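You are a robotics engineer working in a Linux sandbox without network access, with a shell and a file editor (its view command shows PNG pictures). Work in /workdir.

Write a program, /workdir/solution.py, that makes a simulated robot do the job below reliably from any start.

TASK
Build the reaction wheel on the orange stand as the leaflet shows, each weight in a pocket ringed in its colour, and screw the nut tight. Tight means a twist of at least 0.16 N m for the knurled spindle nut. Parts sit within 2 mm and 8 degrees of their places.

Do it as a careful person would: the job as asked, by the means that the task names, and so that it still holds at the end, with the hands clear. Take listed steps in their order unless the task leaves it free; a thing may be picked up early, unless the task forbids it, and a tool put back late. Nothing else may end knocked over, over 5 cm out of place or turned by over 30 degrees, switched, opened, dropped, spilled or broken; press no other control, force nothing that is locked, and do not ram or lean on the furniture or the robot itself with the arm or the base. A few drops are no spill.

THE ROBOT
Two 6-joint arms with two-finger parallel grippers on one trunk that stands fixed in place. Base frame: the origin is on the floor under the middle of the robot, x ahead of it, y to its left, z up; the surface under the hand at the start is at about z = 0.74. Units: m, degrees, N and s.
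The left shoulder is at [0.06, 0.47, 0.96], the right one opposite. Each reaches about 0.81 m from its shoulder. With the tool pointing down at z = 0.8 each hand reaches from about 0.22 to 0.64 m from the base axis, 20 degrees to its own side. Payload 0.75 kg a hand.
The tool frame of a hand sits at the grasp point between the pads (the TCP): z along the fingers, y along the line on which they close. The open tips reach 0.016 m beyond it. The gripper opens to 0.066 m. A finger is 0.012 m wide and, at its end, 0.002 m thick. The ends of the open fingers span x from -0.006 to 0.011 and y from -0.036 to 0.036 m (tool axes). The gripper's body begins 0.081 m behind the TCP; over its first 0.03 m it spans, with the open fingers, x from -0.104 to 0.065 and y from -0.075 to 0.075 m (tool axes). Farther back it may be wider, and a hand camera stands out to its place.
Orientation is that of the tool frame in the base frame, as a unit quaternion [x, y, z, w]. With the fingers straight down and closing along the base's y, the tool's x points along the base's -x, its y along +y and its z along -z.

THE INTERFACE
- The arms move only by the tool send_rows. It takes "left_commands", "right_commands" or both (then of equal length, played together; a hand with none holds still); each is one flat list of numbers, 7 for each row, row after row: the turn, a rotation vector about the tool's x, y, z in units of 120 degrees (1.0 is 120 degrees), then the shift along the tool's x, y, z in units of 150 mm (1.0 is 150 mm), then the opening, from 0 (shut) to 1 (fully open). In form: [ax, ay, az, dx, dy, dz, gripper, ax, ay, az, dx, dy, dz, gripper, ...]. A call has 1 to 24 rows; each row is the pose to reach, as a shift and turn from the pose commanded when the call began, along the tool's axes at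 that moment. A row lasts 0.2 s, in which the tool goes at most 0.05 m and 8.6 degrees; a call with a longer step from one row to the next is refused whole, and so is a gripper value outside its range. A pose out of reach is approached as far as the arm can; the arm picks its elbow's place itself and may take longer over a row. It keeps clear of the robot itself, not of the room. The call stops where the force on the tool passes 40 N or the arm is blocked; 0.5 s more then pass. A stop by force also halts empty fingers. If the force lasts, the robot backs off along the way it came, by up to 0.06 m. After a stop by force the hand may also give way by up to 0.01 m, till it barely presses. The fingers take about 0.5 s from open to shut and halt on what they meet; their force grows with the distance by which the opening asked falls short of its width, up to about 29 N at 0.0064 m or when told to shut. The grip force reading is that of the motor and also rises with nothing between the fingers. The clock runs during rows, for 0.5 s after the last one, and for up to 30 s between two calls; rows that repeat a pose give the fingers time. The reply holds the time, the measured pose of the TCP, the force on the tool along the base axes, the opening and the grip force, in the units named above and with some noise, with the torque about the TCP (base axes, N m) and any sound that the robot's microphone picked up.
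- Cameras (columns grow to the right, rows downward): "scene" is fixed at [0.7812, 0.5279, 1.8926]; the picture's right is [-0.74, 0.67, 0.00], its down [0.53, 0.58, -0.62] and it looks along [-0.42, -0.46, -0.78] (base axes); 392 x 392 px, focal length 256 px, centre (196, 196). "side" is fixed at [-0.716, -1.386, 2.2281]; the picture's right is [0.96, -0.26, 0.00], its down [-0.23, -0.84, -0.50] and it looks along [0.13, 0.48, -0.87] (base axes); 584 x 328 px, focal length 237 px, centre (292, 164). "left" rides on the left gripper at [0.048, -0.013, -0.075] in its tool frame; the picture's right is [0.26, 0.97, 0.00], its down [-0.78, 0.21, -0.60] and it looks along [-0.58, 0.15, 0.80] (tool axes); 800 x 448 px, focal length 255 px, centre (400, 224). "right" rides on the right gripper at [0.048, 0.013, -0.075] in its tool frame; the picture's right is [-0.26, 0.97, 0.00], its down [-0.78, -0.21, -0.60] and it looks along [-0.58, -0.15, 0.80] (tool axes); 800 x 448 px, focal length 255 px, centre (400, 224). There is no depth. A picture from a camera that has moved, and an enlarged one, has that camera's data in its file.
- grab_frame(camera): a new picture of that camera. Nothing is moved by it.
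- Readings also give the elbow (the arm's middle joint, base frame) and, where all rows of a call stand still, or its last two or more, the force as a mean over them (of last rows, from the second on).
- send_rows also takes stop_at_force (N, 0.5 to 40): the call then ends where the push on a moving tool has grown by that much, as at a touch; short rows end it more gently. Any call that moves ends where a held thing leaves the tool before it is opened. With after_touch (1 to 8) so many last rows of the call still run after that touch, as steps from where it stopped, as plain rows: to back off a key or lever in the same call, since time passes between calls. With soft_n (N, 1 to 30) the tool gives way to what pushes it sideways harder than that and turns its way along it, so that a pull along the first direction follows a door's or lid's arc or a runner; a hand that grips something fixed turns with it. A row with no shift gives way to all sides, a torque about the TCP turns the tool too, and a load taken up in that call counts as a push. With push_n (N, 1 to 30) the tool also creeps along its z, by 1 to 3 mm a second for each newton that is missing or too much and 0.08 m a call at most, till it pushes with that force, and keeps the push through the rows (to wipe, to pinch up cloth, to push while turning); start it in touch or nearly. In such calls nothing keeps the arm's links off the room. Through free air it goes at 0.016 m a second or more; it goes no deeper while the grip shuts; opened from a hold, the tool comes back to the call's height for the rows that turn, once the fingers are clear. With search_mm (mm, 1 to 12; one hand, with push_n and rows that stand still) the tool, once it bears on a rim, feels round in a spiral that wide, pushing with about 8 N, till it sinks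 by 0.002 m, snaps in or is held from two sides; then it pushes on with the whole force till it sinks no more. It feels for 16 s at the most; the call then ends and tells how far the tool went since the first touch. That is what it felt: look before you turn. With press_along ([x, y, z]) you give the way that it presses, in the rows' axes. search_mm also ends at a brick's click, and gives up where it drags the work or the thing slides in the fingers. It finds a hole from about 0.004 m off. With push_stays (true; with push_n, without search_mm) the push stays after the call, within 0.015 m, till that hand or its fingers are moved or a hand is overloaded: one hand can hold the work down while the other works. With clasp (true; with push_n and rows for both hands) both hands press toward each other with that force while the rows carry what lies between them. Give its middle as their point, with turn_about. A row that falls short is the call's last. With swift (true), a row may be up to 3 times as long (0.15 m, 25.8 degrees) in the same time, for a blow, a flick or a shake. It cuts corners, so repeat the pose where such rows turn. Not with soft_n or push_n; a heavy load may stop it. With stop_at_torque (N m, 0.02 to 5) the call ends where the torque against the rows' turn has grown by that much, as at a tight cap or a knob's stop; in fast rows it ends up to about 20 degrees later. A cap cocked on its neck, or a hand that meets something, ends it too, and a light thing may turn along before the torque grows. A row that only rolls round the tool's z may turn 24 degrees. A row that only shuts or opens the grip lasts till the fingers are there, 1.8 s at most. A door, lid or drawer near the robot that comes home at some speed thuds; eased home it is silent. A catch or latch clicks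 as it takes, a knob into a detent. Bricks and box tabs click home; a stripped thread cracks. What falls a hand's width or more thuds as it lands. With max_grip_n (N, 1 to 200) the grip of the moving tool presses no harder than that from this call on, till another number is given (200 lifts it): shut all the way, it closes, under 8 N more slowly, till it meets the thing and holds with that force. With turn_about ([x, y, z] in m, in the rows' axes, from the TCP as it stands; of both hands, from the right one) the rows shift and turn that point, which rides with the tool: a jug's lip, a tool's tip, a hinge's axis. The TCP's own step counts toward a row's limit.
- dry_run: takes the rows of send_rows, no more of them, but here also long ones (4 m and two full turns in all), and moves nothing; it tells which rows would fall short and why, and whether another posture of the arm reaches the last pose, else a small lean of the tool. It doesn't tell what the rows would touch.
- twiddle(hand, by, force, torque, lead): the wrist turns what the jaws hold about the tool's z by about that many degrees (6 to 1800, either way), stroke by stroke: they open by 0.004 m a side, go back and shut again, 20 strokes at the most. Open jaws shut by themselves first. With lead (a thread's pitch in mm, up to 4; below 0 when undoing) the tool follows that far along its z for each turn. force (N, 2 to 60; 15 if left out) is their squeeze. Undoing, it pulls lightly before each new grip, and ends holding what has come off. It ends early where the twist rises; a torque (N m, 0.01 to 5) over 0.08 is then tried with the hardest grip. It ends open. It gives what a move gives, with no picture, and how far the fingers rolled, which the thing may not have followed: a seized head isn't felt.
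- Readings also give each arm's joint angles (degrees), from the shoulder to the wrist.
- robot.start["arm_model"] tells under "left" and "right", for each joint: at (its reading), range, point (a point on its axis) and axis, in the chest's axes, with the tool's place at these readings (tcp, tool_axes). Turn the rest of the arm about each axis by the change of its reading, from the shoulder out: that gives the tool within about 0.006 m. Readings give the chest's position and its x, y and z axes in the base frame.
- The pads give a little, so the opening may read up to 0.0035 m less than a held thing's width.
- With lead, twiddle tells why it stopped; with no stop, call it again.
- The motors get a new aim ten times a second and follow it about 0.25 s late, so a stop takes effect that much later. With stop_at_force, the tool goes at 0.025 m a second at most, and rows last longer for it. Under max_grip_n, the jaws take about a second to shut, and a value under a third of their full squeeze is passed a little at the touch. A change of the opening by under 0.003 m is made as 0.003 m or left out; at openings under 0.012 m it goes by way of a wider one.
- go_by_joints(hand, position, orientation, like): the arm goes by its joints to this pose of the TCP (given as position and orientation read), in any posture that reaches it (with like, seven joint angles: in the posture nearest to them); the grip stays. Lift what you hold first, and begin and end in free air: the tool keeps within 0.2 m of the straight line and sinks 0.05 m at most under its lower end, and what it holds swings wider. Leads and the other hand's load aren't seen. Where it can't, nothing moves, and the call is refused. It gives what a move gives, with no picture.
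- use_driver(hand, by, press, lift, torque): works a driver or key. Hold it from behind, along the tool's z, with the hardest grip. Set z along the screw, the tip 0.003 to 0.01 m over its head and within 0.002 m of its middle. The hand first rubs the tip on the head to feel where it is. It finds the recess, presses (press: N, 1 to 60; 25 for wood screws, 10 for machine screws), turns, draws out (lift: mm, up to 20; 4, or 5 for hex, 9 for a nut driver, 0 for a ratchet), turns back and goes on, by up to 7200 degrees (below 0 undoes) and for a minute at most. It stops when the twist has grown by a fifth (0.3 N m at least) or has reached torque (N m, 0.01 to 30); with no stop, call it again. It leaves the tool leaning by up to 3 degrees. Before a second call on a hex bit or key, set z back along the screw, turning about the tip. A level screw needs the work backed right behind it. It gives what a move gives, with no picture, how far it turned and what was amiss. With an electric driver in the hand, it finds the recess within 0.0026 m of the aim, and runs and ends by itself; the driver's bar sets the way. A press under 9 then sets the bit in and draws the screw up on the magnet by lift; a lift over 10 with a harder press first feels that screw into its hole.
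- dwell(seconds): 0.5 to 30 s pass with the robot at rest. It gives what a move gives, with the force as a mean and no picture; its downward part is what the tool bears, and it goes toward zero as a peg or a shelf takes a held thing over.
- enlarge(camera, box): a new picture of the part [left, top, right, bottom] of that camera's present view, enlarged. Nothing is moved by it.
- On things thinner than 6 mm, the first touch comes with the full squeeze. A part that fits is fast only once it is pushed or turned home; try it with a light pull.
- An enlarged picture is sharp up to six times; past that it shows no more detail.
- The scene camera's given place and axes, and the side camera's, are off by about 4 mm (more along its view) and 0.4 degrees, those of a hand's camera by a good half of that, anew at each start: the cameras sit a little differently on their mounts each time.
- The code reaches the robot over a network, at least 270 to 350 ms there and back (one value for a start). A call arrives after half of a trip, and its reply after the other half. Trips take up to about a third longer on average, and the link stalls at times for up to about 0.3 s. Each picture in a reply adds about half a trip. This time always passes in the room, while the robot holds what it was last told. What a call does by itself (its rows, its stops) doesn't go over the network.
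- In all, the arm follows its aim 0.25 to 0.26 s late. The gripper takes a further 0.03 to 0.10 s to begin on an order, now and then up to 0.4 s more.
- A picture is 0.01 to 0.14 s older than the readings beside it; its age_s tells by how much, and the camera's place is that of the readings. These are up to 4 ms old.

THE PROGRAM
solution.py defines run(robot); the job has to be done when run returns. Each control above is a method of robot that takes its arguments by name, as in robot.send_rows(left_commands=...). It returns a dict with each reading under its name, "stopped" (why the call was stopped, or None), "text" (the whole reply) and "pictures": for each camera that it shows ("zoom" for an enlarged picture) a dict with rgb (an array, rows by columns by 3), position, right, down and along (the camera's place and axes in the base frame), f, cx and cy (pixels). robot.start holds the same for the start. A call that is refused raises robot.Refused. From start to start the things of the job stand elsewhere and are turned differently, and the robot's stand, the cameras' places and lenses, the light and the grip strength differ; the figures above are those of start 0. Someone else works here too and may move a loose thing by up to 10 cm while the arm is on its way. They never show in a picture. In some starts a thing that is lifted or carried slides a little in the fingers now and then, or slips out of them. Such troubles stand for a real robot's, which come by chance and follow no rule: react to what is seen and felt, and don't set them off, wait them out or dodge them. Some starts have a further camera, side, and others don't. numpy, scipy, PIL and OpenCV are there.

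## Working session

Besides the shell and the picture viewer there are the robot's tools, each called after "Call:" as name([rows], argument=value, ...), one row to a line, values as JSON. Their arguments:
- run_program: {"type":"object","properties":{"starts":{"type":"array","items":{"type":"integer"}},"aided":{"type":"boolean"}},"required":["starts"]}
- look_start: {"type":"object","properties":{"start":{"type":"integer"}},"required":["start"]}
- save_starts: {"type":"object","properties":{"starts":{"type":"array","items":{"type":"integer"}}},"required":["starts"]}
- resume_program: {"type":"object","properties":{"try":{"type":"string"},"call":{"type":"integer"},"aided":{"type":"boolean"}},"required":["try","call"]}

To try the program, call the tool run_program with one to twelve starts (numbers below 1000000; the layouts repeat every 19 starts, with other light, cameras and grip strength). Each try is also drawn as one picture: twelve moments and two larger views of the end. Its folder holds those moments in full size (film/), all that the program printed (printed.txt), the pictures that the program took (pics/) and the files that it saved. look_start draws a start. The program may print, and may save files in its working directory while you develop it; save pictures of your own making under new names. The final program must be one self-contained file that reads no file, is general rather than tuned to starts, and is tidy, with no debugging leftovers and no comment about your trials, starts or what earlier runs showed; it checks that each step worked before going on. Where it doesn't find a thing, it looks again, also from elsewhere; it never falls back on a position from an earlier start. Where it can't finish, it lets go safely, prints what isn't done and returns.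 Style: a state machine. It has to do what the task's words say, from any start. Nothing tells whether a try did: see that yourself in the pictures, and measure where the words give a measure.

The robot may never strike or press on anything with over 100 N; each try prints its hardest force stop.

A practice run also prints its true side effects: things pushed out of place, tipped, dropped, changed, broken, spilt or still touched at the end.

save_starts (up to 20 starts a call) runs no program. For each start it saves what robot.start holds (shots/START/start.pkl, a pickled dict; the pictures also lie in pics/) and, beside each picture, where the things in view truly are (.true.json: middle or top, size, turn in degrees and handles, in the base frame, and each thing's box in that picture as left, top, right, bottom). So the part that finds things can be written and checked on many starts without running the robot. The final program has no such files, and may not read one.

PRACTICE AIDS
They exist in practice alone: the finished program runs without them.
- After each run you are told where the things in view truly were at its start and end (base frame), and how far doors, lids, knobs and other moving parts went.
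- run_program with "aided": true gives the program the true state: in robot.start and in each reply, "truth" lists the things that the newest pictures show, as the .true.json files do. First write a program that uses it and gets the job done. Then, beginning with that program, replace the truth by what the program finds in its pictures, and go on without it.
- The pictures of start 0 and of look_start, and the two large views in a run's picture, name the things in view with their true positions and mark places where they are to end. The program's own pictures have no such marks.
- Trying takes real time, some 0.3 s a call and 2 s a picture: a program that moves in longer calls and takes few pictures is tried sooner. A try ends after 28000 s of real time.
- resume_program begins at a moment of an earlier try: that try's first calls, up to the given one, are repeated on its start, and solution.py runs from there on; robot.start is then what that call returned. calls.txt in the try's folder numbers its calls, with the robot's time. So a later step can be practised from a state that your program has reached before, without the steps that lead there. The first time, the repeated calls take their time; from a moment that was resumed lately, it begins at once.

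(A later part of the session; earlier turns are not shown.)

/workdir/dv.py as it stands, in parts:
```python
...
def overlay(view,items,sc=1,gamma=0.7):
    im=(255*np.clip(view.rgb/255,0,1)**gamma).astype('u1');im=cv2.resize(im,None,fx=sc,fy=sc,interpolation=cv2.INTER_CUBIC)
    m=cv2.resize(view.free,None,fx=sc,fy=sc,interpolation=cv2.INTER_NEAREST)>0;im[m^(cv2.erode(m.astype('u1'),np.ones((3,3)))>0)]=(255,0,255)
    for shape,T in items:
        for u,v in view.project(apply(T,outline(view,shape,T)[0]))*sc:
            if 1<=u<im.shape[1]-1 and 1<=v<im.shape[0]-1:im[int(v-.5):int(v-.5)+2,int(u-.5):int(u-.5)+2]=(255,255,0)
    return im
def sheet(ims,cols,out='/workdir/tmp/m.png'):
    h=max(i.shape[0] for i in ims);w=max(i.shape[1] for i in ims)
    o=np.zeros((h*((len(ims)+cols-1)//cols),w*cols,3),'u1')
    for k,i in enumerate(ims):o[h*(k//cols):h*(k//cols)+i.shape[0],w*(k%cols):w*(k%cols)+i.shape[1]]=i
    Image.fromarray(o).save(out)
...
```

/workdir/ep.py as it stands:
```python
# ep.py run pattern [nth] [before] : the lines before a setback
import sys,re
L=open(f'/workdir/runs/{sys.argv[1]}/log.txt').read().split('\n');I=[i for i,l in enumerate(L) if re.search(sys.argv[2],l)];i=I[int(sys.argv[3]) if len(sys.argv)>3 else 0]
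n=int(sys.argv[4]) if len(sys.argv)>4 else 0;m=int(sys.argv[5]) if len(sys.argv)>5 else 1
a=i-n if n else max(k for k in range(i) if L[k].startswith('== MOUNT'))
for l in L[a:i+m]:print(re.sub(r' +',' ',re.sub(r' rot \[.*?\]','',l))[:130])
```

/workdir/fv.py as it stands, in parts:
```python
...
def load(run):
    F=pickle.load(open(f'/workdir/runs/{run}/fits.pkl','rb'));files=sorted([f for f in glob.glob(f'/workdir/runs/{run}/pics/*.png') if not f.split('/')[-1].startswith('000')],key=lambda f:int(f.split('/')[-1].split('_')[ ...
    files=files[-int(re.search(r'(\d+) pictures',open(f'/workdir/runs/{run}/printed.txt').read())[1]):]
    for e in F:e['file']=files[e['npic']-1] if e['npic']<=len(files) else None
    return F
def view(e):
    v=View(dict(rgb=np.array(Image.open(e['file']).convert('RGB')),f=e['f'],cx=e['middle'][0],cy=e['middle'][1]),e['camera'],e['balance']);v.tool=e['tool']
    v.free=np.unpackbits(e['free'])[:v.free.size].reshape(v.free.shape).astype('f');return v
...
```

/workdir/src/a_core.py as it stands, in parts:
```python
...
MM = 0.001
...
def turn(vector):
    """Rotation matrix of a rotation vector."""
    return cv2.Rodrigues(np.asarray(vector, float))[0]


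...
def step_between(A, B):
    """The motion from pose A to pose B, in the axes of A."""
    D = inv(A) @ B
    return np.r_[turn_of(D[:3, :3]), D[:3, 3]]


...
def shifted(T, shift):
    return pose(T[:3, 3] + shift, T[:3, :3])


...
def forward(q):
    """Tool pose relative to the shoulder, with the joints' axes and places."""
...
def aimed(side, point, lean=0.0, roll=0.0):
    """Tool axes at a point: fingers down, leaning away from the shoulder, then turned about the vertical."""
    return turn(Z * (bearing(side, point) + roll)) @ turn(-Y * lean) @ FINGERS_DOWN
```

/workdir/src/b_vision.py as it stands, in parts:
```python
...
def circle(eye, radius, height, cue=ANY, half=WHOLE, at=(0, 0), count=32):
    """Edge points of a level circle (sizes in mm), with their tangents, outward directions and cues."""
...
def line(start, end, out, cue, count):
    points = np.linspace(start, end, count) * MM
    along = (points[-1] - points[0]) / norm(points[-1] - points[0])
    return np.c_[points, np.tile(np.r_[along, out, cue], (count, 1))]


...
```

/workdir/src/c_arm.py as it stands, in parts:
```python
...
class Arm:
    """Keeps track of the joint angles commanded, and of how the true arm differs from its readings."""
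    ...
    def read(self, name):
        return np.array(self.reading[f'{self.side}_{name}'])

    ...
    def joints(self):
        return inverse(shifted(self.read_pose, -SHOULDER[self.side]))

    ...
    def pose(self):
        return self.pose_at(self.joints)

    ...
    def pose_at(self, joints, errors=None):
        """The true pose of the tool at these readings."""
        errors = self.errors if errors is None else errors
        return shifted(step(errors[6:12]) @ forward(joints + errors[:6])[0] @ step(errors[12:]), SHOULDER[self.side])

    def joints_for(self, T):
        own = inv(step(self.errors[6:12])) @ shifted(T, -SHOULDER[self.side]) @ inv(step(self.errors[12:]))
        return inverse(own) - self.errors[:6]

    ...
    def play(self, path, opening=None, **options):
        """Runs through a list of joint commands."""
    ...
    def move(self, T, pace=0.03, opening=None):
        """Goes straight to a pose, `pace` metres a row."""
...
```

```bash
cd /workdir && cat > t3.py <<'E'
import pickle,numpy as np,cv2,math
from PIL import Image
DEG=math.pi/180;W,H=360,300;im=np.full((H*3,W*5,3),255,'u1')
for r,st in enumerate((2,3,4)):
    L=pickle.load(open(f'runs/025_start{st}/log.pkl','rb'))
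    for j in range(5):
        c=np.array([e[1] for e in L if e[0]==j])/DEG;q=np.array([e[2] for e in L if e[0]==j])/DEG;c0=c[0,j];sc={0:150,1:50,2:100,3:90,4:90}[j]
        P=lambda a,b:(int(j*W+W/2+(a-c0)*sc),int(r*H+H/2-(b-c0)*sc))
        cv2.line(im,P(c0-140/sc,c0-140/sc),P(c0+140/sc,c0+140/sc),(200,200,200))
        for k in range(len(c)-1):cv2.line(im,P(c[k,j],q[k,j]),P(c[k+1,j],q[k+1,j]),(255,0,0) if c[k+1,j]>c[k,j] else (0,0,255),1,cv2.LINE_AA);cv2.circle(im,P(c[k,j],q[k,j]),2,(0,0,0),-1)
        cv2.putText(im,f's{st} j{j+1} {100/sc:.2f}deg/100px',(j*W+5,r*H+15),0,0.5,(0,0,0))
        o=np.arange(6)!=j;print(st,j,'others step std',np.diff(q,axis=0).std(0).round(3),'range',np.ptp(q,axis=0).round(2))
Image.fromarray(im).save('tmp/m.png')
E
python3 t3.py
```

```text
2 0 others step std [0.086 0.042 0.079 0.07  0.141 0.091] range [1.16 0.54 0.58 0.43 0.9  0.68]
2 1 others step std [0.029 0.162 0.097 0.113 0.185 0.111] range [0.14 2.7  0.76 0.57 1.14 0.73]
2 2 others step std [0.024 0.041 0.166 0.06  0.169 0.062] range [0.14 0.2  1.91 0.21 1.12 0.28]
2 3 others step std [0.026 0.035 0.066 0.174 0.096 0.137] range [0.1  0.13 0.38 1.66 0.49 0.66]
2 4 others step std [0.014 0.034 0.081 0.095 0.213 0.059] range [0.07 0.12 0.43 0.52 2.17 0.21]
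3 0 others step std [0.061 0.034 0.084 0.039 0.152 0.114] range [0.92 0.37 0.5  0.4  0.76 0.71]
3 1 others step std [0.026 0.16  0.108 0.076 0.192 0.079] range [0.13 2.95 0.8  0.5  1.05 0.47]
3 2 others step std [0.024 0.04  0.232 0.083 0.231 0.055] range [0.17 0.21 2.12 0.29 1.37 0.22]
3 3 others step std [0.018 0.033 0.083 0.191 0.17  0.076] range [0.1  0.21 0.73 1.6  1.13 0.62]
3 4 others step std [0.028 0.031 0.091 0.142 0.254 0.126] range [0.17 0.14 0.42 0.6  2.02 0.83]
4 0 others step std [0.072 0.042 0.074 0.09  0.092 0.117] range [0.96 0.54 0.53 0.45 0.59 0.52]
4 1 others step std [0.026 0.152 0.092 0.087 0.178 0.062] range [0.16 2.48 0.47 0.53 1.07 0.61]
4 2 others step std [0.023 0.042 0.142 0.074 0.161 0.082] range [0.12 0.2  1.96 0.38 0.8  0.43]
4 3 others step std [0.046 0.032 0.061 0.193 0.124 0.117] range [0.28 0.18 0.35 1.65 0.44 0.67]
4 4 others step std [0.02  0.027 0.049 0.083 0.246 0.058] range [0.09 0.13 0.39 0.53 2.26 0.27]
```

View /workdir/tmp/m.png

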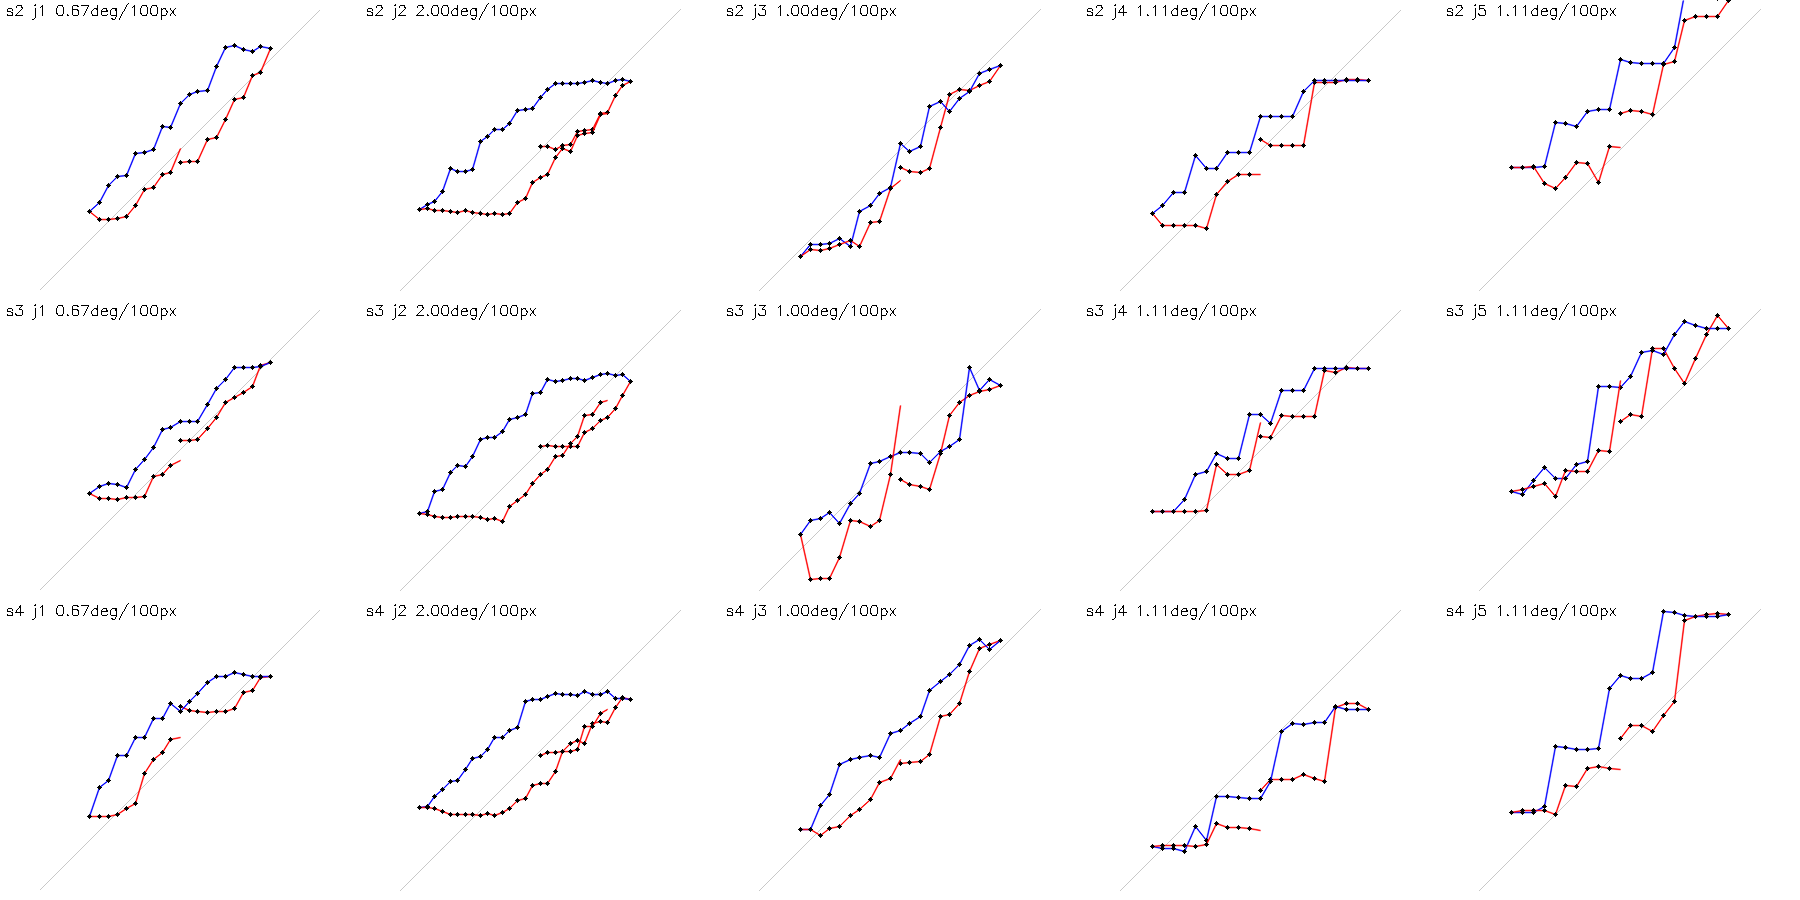

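```bash
cd /workdir && cat > t3.py <<'E'
exec(open('dv.py').read())
W,H=360,300;im=np.full((H*3,W*5,3),255,'u1')
for r,st in enumerate((2,3,4)):
    L=pickle.load(open(f'runs/025_start{st}/log.pkl','rb'))
    R=turn(Z*L[0][1][0])
    for j in range(5):
        c=np.array([forward(e[1])[0][:3,3]@R for e in L if e[0]==j])/MM;q=np.array([forward(e[2])[0][:3,3]@R for e in L if e[0]==j])/MM
        n=len(c);sc=20 if j!=1 else 6
        for k,col in enumerate([(255,0,0),(0,160,0),(0,0,255)]):
            for arr,th in ((c,1),(q,2)):
                pts=np.c_[j*W+10+np.arange(n)*340/n,r*H+H/2-(arr[:,k]-arr[0,k])*sc].astype(np.int32);cv2.polylines(im,[pts],False,col,th,cv2.LINE_AA)
        cv2.putText(im,f's{st} j{j+1} {100/sc:.1f}mm/100px r,t,z',(j*W+5,r*H+15),0,0.5,(0,0,0))
Image.fromarray(im).save('tmp/m.png')
E
python3 t3.py
```

```text
(no output)
```

View /workdir/tmp/m.png

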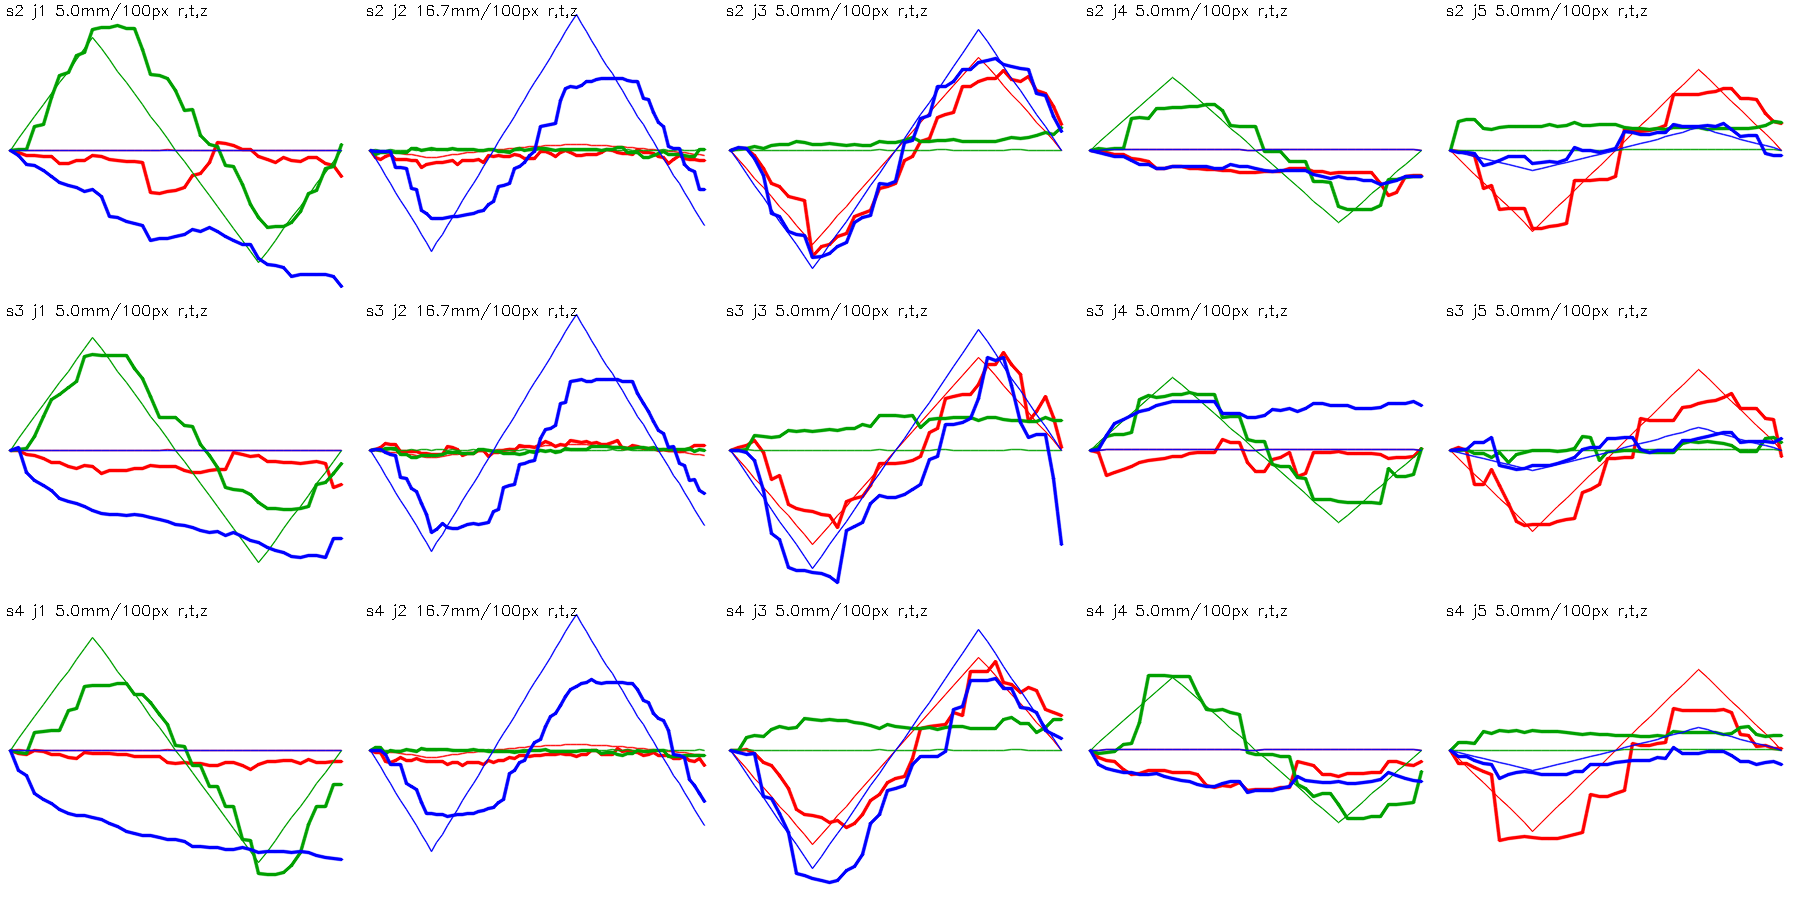

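```bash
cd /workdir && cat > src/x9.py <<'E'

import pickle
def run(robot):
    a=Arm(robot,'left');log=[]
    p=np.array([0.49,0.147,0.86]);T=pose(p,aimed('left',p,15*DEG))
    a.move(shifted(T,0.08*Z));a.move(T,0.006)
    base=a.command.copy();E=np.eye(6)*DEG
    D=[lambda c:[c+3*E[5],c],
       lambda c:[c+0.25*E[0]+0.8*E[4],c-0.2*E[0]-0.6*E[4],c+0.1*E[0]+0.3*E[4],c],
       lambda c:[c+0.8*E[3]+0.8*E[4],c-0.8*E[3]-0.8*E[4],c+0.4*E[3]+0.4*E[4],c-0.2*E[3]-0.2*E[4],c],
       lambda c:[c+3*E[5],c-3*E[5],c+3*E[5],c-2*E[5],c],
       lambda c:[c]]
    rng=np.random.default_rng(0);pts=rng.uniform(-1.5,1.5,(30,2))*MM
    for tag,d in enumerate(D):
        for x in pts:
            c=a.joints_for(shifted(a.pose_at(base),np.r_[x,0]))
            a.play(d(c));log.append((tag,c.copy(),a.joints.copy(),a.read('ft_force')))
    pickle.dump(log,open('log.pkl','wb'))
E
cat src/a_core.py src/b_vision.py src/c_arm.py src/x9.py > solution.py
cat > t3.py <<'E'
exec(open('dv.py').read())
for st in (2,3,4):
    L=pickle.load(open(f'runs/{sys.argv[1]}_start{st}/log.pkl','rb'));R=turn(Z*L[0][1][0])
    for j in sorted({e[0] for e in L}):
        c=np.array([forward(e[1])[0][:3,3]@R for e in L if e[0]==j])/MM;q=np.array([forward(e[2])[0][:3,3]@R for e in L if e[0]==j])/MM
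        e=(q-c)[3:];o=np.array([step_between(forward(x[1])[0],forward(x[2])[0])[:3] for x in L if x[0]==j])/DEG
        print(st,j,'mean',e.mean(0),'std',e.std(0),'gain',np.array([np.polyfit(c[3:,k],q[3:,k],1)[0] for k in (0,1)]),'rot std',o.std(0),'z step',np.diff(e[:,2]).std().round(2))
E
```

```text
(no output)
```

Call:
run_program(starts=[2,3,4], aided=true)

```text
start 2: the program ran to its end; ended at 236 s after 152 calls; force stops 0; side effects: none; picture: runs/026_start2/film.png
truly, at the start (base frame, m): spacer ring middle [0.385, 0.199, 0.745], turned -86.0 degrees; pocketed reaction wheel middle [0.565, 0.341, 0.751], turned -38.0 degrees; brass rim weight middle [0.399, 0.042, 0.75], turned -60.0 degrees; steel rim weight middle [0.54, 0.008, 0.75], turned -87.0 degrees; aluminium rim weight middle [0.338, -0.079, 0.75], turned -116.0 degrees; steel rim weight middle [0.503, -0.071, 0.75], turned -117.0 degrees; brass rim weight middle [0.371, -0.099, 0.75], turned -103.0 degrees; steel rim weight middle [0.388, -0.134, 0.75], turned -122.0 degrees; aluminium rim weight middle [0.576, -0.003, 0.75], turned -116.0 degrees; clamp disc middle [0.587, -0.112, 0.746], turned -101.0 degrees; knurled spindle nut middle [0.6, 0.153, 0.747], turned -94.0 degrees
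truly, at the end (base frame, m): spacer ring middle [0.385, 0.199, 0.745], turned -86.0 degrees; pocketed reaction wheel middle [0.565, 0.341, 0.751], turned -38.0 degrees; brass rim weight middle [0.399, 0.042, 0.75], turned -60.0 degrees; steel rim weight middle [0.54, 0.008, 0.75], turned -87.0 degrees; aluminium rim weight middle [0.338, -0.079, 0.75], turned -116.0 degrees; steel rim weight middle [0.503, -0.071, 0.75], turned -117.0 degrees; brass rim weight middle [0.371, -0.099, 0.75], turned -103.0 degrees; steel rim weight middle [0.388, -0.134, 0.75], turned -122.0 degrees; aluminium rim weight middle [0.576, -0.003, 0.75], turned -116.0 degrees; clamp disc middle [0.587, -0.112, 0.746], turned -101.0 degrees; knurled spindle nut middle [0.6, 0.153, 0.747], turned -94.0 degrees; leaflet middle [0.781, 0.172, 0.873], turned -97.0 degrees

start 3: the program ran to its end; ended at 240 s after 152 calls; force stops 0; side effects: none; picture: runs/026_start3/film.png
truly, at the start (base frame, m): spacer ring middle [0.4, 0.159, 0.745], turned -94.0 degrees; pocketed reaction wheel middle [0.557, 0.341, 0.751], turned -68.0 degrees; brass rim weight middle [0.602, -0.006, 0.75], turned -104.0 degrees; steel rim weight middle [0.343, 0.092, 0.75], turned -115.0 degrees; aluminium rim weight middle [0.378, -0.114, 0.75], turned -53.0 degrees; brass rim weight middle [0.319, -0.05, 0.75], turned -66.0 degrees; steel rim weight middle [0.415, -0.125, 0.75], turned -105.0 degrees; aluminium rim weight middle [0.452, -0.032, 0.75], turned -62.0 degrees; steel rim weight middle [0.376, 0.018, 0.75], turned -110.0 degrees; clamp disc middle [0.621, -0.092, 0.746], turned -84.0 degrees; knurled spindle nut middle [0.607, 0.19, 0.747], turned -87.0 degrees
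truly, at the end (base frame, m): spacer ring middle [0.4, 0.159, 0.745], turned -94.0 degrees; pocketed reaction wheel middle [0.557, 0.341, 0.751], turned -68.0 degrees; brass rim weight middle [0.602, -0.006, 0.75], turned -104.0 degrees; steel rim weight middle [0.343, 0.092, 0.75], turned -115.0 degrees; aluminium rim weight middle [0.378, -0.114, 0.75], turned -53.0 degrees; brass rim weight middle [0.319, -0.05, 0.75], turned -66.0 degrees; steel rim weight middle [0.415, -0.125, 0.75], turned -105.0 degrees; aluminium rim weight middle [0.452, -0.032, 0.75], turned -62.0 degrees; steel rim weight middle [0.376, 0.018, 0.75], turned -110.0 degrees; clamp disc middle [0.621, -0.092, 0.746], turned -84.0 degrees; knurled spindle nut middle [0.607, 0.19, 0.747], turned -87.0 degrees; leaflet middle [0.759, 0.187, 0.873], turned -92.0 degrees

start 4: the program ran to its end; ended at 244 s after 152 calls; force stops 0; side effects: none; picture: runs/026_start4/film.png
truly, at the start (base frame, m): spacer ring middle [0.334, 0.138, 0.745], turned -73.0 degrees; pocketed reaction wheel middle [0.536, 0.373, 0.751], turned -54.0 degrees; brass rim weight middle [0.402, -0.024, 0.75], turned -83.0 degrees; steel rim weight middle [0.507, -0.058, 0.75], turned -58.0 degrees; aluminium rim weight middle [0.496, -0.149, 0.75], turned -83.0 degrees; steel rim weight middle [0.394, 0.011, 0.75], turned -59.0 degrees; brass rim weight middle [0.366, -0.048, 0.75], turned -80.0 degrees; steel rim weight middle [0.553, -0.189, 0.75], turned -98.0 degrees; aluminium rim weight middle [0.583, 0.103, 0.75], turned -105.0 degrees; steel rim weight middle [0.455, -0.036, 0.75], turned -67.0 degrees; clamp disc middle [0.577, -0.059, 0.746], turned -85.0 degrees; knurled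 spindle nut middle [0.559, 0.26, 0.747], turned -112.0 degrees
truly, at the end (base frame, m): spacer ring middle [0.334, 0.138, 0.745], turned -73.0 degrees; pocketed reaction wheel middle [0.536, 0.373, 0.751], turned -54.0 degrees; brass rim weight middle [0.402, -0.024, 0.75], turned -83.0 degrees; steel rim weight middle [0.507, -0.058, 0.75], turned -58.0 degrees; aluminium rim weight middle [0.496, -0.149, 0.75], turned -83.0 degrees; steel rim weight middle [0.394, 0.011, 0.75], turned -59.0 degrees; brass rim weight middle [0.366, -0.048, 0.75], turned -80.0 degrees; steel rim weight middle [0.553, -0.189, 0.75], turned -98.0 degrees; aluminium rim weight middle [0.583, 0.103, 0.75], turned -105.0 degrees; steel rim weight middle [0.455, -0.036, 0.75], turned -67.0 degrees; clamp disc middle [0.577, -0.059, 0.746], turned -85.0 degrees; knurled spindle nut middle [0.559, 0.26, 0.747], turned -112.0 degrees; leaflet middle [0.733, 0.21, 0.873], turned -89.0 degrees
```

```bash
cd /workdir && python3 t3.py 026
```

```text
2 0 mean [0.01 1.13 2.02] std [0.99 0.83 1.49] gain [0.51 0.11] rot std [0.06 0.22 0.18] z step 1.1
2 1 mean [-0.24  1.3   1.03] std [0.96 0.63 1.47] gain [0.86 0.33] rot std [0.08 0.21 0.09] z step 1.4
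2 2 mean [0.15 1.23 1.  ] std [0.85 0.86 0.81] gain [0.37 0.21] rot std [0.1  0.14 0.12] z step 0.67
2 3 mean [0.15 1.04 0.81] std [0.75 0.82 0.95] gain [0.46 0.22] rot std [0.08 0.15 0.17] z step 0.89
2 4 mean [0.21 1.04 0.95] std [0.88 0.8  0.26] gain [0.05 0.06] rot std [0.02 0.05 0.05] z step 0.17
3 0 mean [-0.78  1.34  0.57] std [0.72 0.8  1.53] gain [0.63 0.25] rot std [0.09 0.22 0.18] z step 1.04
3 1 mean [-1.59  1.48 -0.54] std [0.88 0.54 1.44] gain [0.96 0.76] rot std [0.07 0.2  0.08] z step 1.65
3 2 mean [-0.88  1.04 -0.3 ] std [0.88 0.6  1.43] gain [0.61 0.43] rot std [0.08 0.15 0.14] z step 1.57
3 3 mean [-0.63  1.03 -0.19] std [0.7  0.6  1.33] gain [0.79 0.51] rot std [0.1  0.16 0.25] z step 1.33
3 4 mean [-0.92  0.98 -1.2 ] std [0.93 0.85 0.43] gain [0.05 0.11] rot std [0.07 0.09 0.08] z step 0.3
4 0 mean [-1.01 -0.27  1.27] std [0.98 0.73 1.13] gain [0.12 0.41] rot std [0.11 0.19 0.19] z step 0.74
4 1 mean [-1.43 -0.16  0.28] std [0.88 0.5  1.03] gain [0.4  0.64] rot std [0.09 0.16 0.12] z step 1.0
4 2 mean [-0.85 -0.61  0.63] std [0.99 0.67 0.85] gain [0.27 0.43] rot std [0.11 0.17 0.14] z step 0.7
4 3 mean [-0.94 -0.64  0.27] std [0.79 0.63 0.71] gain [0.39 0.48] rot std [0.08 0.11 0.18] z step 0.56
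4 4 mean [-0.98 -0.6  -0.36] std [0.92 0.67 0.43] gain [0.01 0.28] rot std [0.02 0.04 0.07] z step 0.28
```

```bash
cd /workdir && for s in 1 4; do grep -B4 -A1 SETBACK runs/024_start$s/log.txt | grep -v '^    \|^--\|^==' | sed 's/  */ /g' | cut -c1-140 | head -24; echo; done; python3 ep.py 024_start1 'stopped' 0 5 8; grep -h -B3 'SETBACK.*wheel' runs/024_start5/log.txt
```

```text
SETBACK 175 a move was stopped: row 1 steps farther than a row can; nothing moved
 #41 wheel wheel q 0.89 seen 0.90 off [-0.5 -0. 0.1] [ 0. -0.1 2.7]
 #42 check steel weight q 0.38 seen 1.00 off [1. 0.3 2.6] [ 2.3 -1.2 -0. ]
SETBACK 368 the steel weight is not on the stand
SETBACK 462 the steel weight did not go in
 #51 held steel weight q 0.98 seen 0.66 foot [11.1 -0.1 23.4] change [ 2.9 0.1 -2.5] [-0. 14.5 0. ] gap 0.0126 23.3
SETBACK 466 the steel weight has turned in the fingers
SETBACK 510 the steel weight did not go in
 #54 wheel wheel q 0.85 seen 0.81 off [-0.3 0.7 0.1] [-0. -0.1 -4.1]
 #55 check steel weight q 0.33 seen 1.00 off [0.4 0.4 3.3] [ 1. -2.8 -0. ]
SETBACK 535 the steel weight is not on the stand
 plan left steel weight [673.5 395.9 740. ] cost 1.6 lean 20 joints [-7.6 55.8 58.6 1.8 47.1 0.3] None
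 #56 grasp steel weight q 0.19 seen 1.00 off [ 5.9 -0.1 0.3] [-0. -0. -0.]
SETBACK 677 the steel weight is not between the fingers

 #36 wheel wheel q 0.96 seen 0.84 off [0. 0.5 0. ] [-0.1 -0. 0.5]
 #37 check steel weight q 0.96 seen 1.00 off [0.3 0.2 2.5] [ 0.1 -1.1 0. ]
SETBACK 295 the steel weight is not down in its place
SETBACK 325 the steel weight did not go in
SETBACK 348 the steel weight did not go in
 #42 held steel weight q 0.94 seen 0.71 foot [ 3.7 -0.2 26.9] change [-1.7 -0.1 0.1] [ 0.4 -5.6 -0.1] gap 0.0125 32.9
SETBACK 352 the steel weight has turned in the fingers
SETBACK 374 the steel weight did not go in
SETBACK 401 the steel weight did not go in
 #45 held steel weight q 0.96 seen 0.69 foot [ 2.8 -0.2 26.9] change [-0.9 -0. -0.1] [ 0.1 -3.1 -0. ] gap 0.0125 33.4
SETBACK 405 the steel weight has turned in the fingers

 170 d -0.6 0.3 z 140.2 ( 86.2) lvl 107.1 load -1.7 sink 3.0 g 0.0 sw 0.0 F [-0.7 1.4 -2.4]
 171 d -0.1 -1.4 z 145.9 ( 91.9) lvl 104.1 load -2.7 sink 3.0 g 0.0 sw 0.0 F [-2.1 3.1 -3.4]
 172 d -0.0 -1.1 z 152.7 ( 98.7) lvl 101.1 load -3.0 sink 3.0 g 0.0 sw 0.0 F [-2.3 2.1 -3.7]
 173 d -0.0 -1.6 z 163.4 (109.4) lvl 98.1 load -0.7 sink 3.0 g 0.0 sw 0.0 F [ 2.1 -1.6 -1.4]
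 174 d 1.3 -1.7 z 183.4 (129.4) lvl 95.1 load -2.4 sink 3.0 g 0.0 sw 0.0 F [-3.8 3.3 -3.1]
SETBACK 175 a move was stopped: row 1 steps farther than a row can; nothing moved
== RECOVER call 175 t270
== SET_DOWN call 176 t272
 #23 held wheel q 0.93 seen 0.67 foot [ 4.4 0.1 31.7] change [-0.1 -0. 0.6] [ 0.1 0.1 -3.7] gap 0.0252 24.0
 180 d 0.8 -1.4 z 21.6 ( 24.6) lvl 19.8 load -0.6 sink 3.5 g 0.4 sw 0.0 F [-0.6 0.3 -1.4]
 181 d -0.7 0.3 z 19.0 ( 22.0) lvl 16.3 load 0.7 sink 3.5 g 0.4 sw 0.0 F [ 0.4 -1.1 -0.4]
 182 d -1.0 0.4 z 14.9 ( 17.9) lvl 12.8 load -0.2 sink 3.5 g 0.4 sw 0.0 F [ 1.3 -0.4 -1. ]
 183 d -0.9 0.2 z 11.4 ( 14.4) lvl 9.3 load -0.1 sink 3.5 g 0.4 sw 0.0 F [ 0.9 -0.6 -1. ]
== APPROACH call 154 t280
== GRASP call 156 t285
  #20 grasp wheel q 0.13 seen 0.82 off [0.6 5.1 0.4] [ 0.   0.  -1.4]
SETBACK 159 the wheel is not between the fingers
```

```bash
cd /workdir && python3 ep.py 024_start1 'stopped' 0 0 1 | head -24; python3 - <<'E'
exec(open('/workdir/fv.py').read().split("if __name__")[0])
ims=[]
for run,i in (('024_start1',42),('024_start1',55),('024_start4',37),('024_start5',20)):
    e=load(run)[i];im=overlay(view(e),[(globals()[e['shape']],e['pose'])])[:,160:640].copy();ims.append(im)
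sheet(ims,4)
E
```

```text
== MOUNT call 151 t240
 #22 held wheel q 0.95 seen 0.68 foot [ 4.5 0.1 31.1] change [-0. 0. 0.9] [-0.1 -0. -1.8] gap 0.0255 23.8
 156 d 2.4 -0.4 z 114.6 ( 60.6) lvl 116.1 load -1.5 sink 0.0 g 0.5 sw 0.0 F [ 5.6 -3.9 -2.2]
 157 d 0.8 0.0 z 113.4 ( 59.4) lvl 116.1 load -0.7 sink 0.0 g 0.5 sw 0.0 F [ 6.3 -3.8 -1.4]
 158 d -1.0 1.8 z 106.8 ( 52.8) lvl 116.1 load -1.5 sink 0.0 g 0.5 sw 0.0 F [ 7.6 -7.1 -2.2]
 159 d -0.5 1.3 z 102.9 ( 48.9) lvl 116.1 load -1.4 sink 0.0 g 0.5 sw 0.0 F [ 7. -5.1 -2.1]
 160 d -0.8 1.8 z 96.5 ( 42.5) lvl 116.1 load -2.0 sink 0.0 g 0.5 sw 0.0 F [ 5.4 -3.6 -2.7]
 161 d 0.2 0.8 z 97.0 ( 43.0) lvl 116.1 load -1.8 sink 0.0 g 0.5 sw 0.0 F [ 3.2 -2.6 -2.5]
 162 d -0.3 1.2 z 97.3 ( 43.3) lvl 116.1 load -2.8 sink 0.0 g 0.5 sw 0.0 F [ 0.5 -0.5 -3.5]
 163 d 2.3 -0.8 z 105.2 ( 51.2) lvl 116.1 load -2.3 sink 0.0 g 0.5 sw 0.0 F [-1.6 1.5 -3. ]
 164 d 0.4 0.8 z 106.0 ( 52.0) lvl 116.1 load -2.9 sink 0.0 g 0.5 sw 0.0 F [ 0.1 -0.5 -3.6]
 165 d 0.4 -0.9 z 113.7 ( 59.7) lvl 116.1 load -2.2 sink 0.0 g 0.5 sw 0.0 F [-1.2 1.3 -2.9]
 166 d -0.6 -0.0 z 118.1 ( 64.1) lvl 116.1 load -1.9 sink 0.0 g 0.5 sw 0.0 F [-0.6 0.7 -2.6]
 167 d 1.6 -1.3 z 128.5 ( 74.5) lvl 116.1 load -2.5 sink 0.0 g 0.5 sw 0.0 F [-2.9 1.9 -3.2]
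 168 d 0.7 -0.4 z 133.6 ( 79.6) lvl 113.1 load -3.1 sink 3.0 g 0.0 sw 0.0 F [-1.3 1.9 -3.8]
 169 d 0.7 -0.6 z 138.6 ( 84.6) lvl 110.1 load -2.3 sink 3.0 g 0.0 sw 0.0 F [-2.6 2.3 -3. ]
 170 d -0.6 0.3 z 140.2 ( 86.2) lvl 107.1 load -1.7 sink 3.0 g 0.0 sw 0.0 F [-0.7 1.4 -2.4]
 171 d -0.1 -1.4 z 145.9 ( 91.9) lvl 104.1 load -2.7 sink 3.0 g 0.0 sw 0.0 F [-2.1 3.1 -3.4]
 172 d -0.0 -1.1 z 152.7 ( 98.7) lvl 101.1 load -3.0 sink 3.0 g 0.0 sw 0.0 F [-2.3 2.1 -3.7]
 173 d -0.0 -1.6 z 163.4 (109.4) lvl 98.1 load -0.7 sink 3.0 g 0.0 sw 0.0 F [ 2.1 -1.6 -1.4]
 174 d 1.3 -1.7 z 183.4 (129.4) lvl 95.1 load -2.4 sink 3.0 g 0.0 sw 0.0 F [-3.8 3.3 -3.1]
SETBACK 175 a move was stopped: row 1 steps farther than a row can; nothing moved
```

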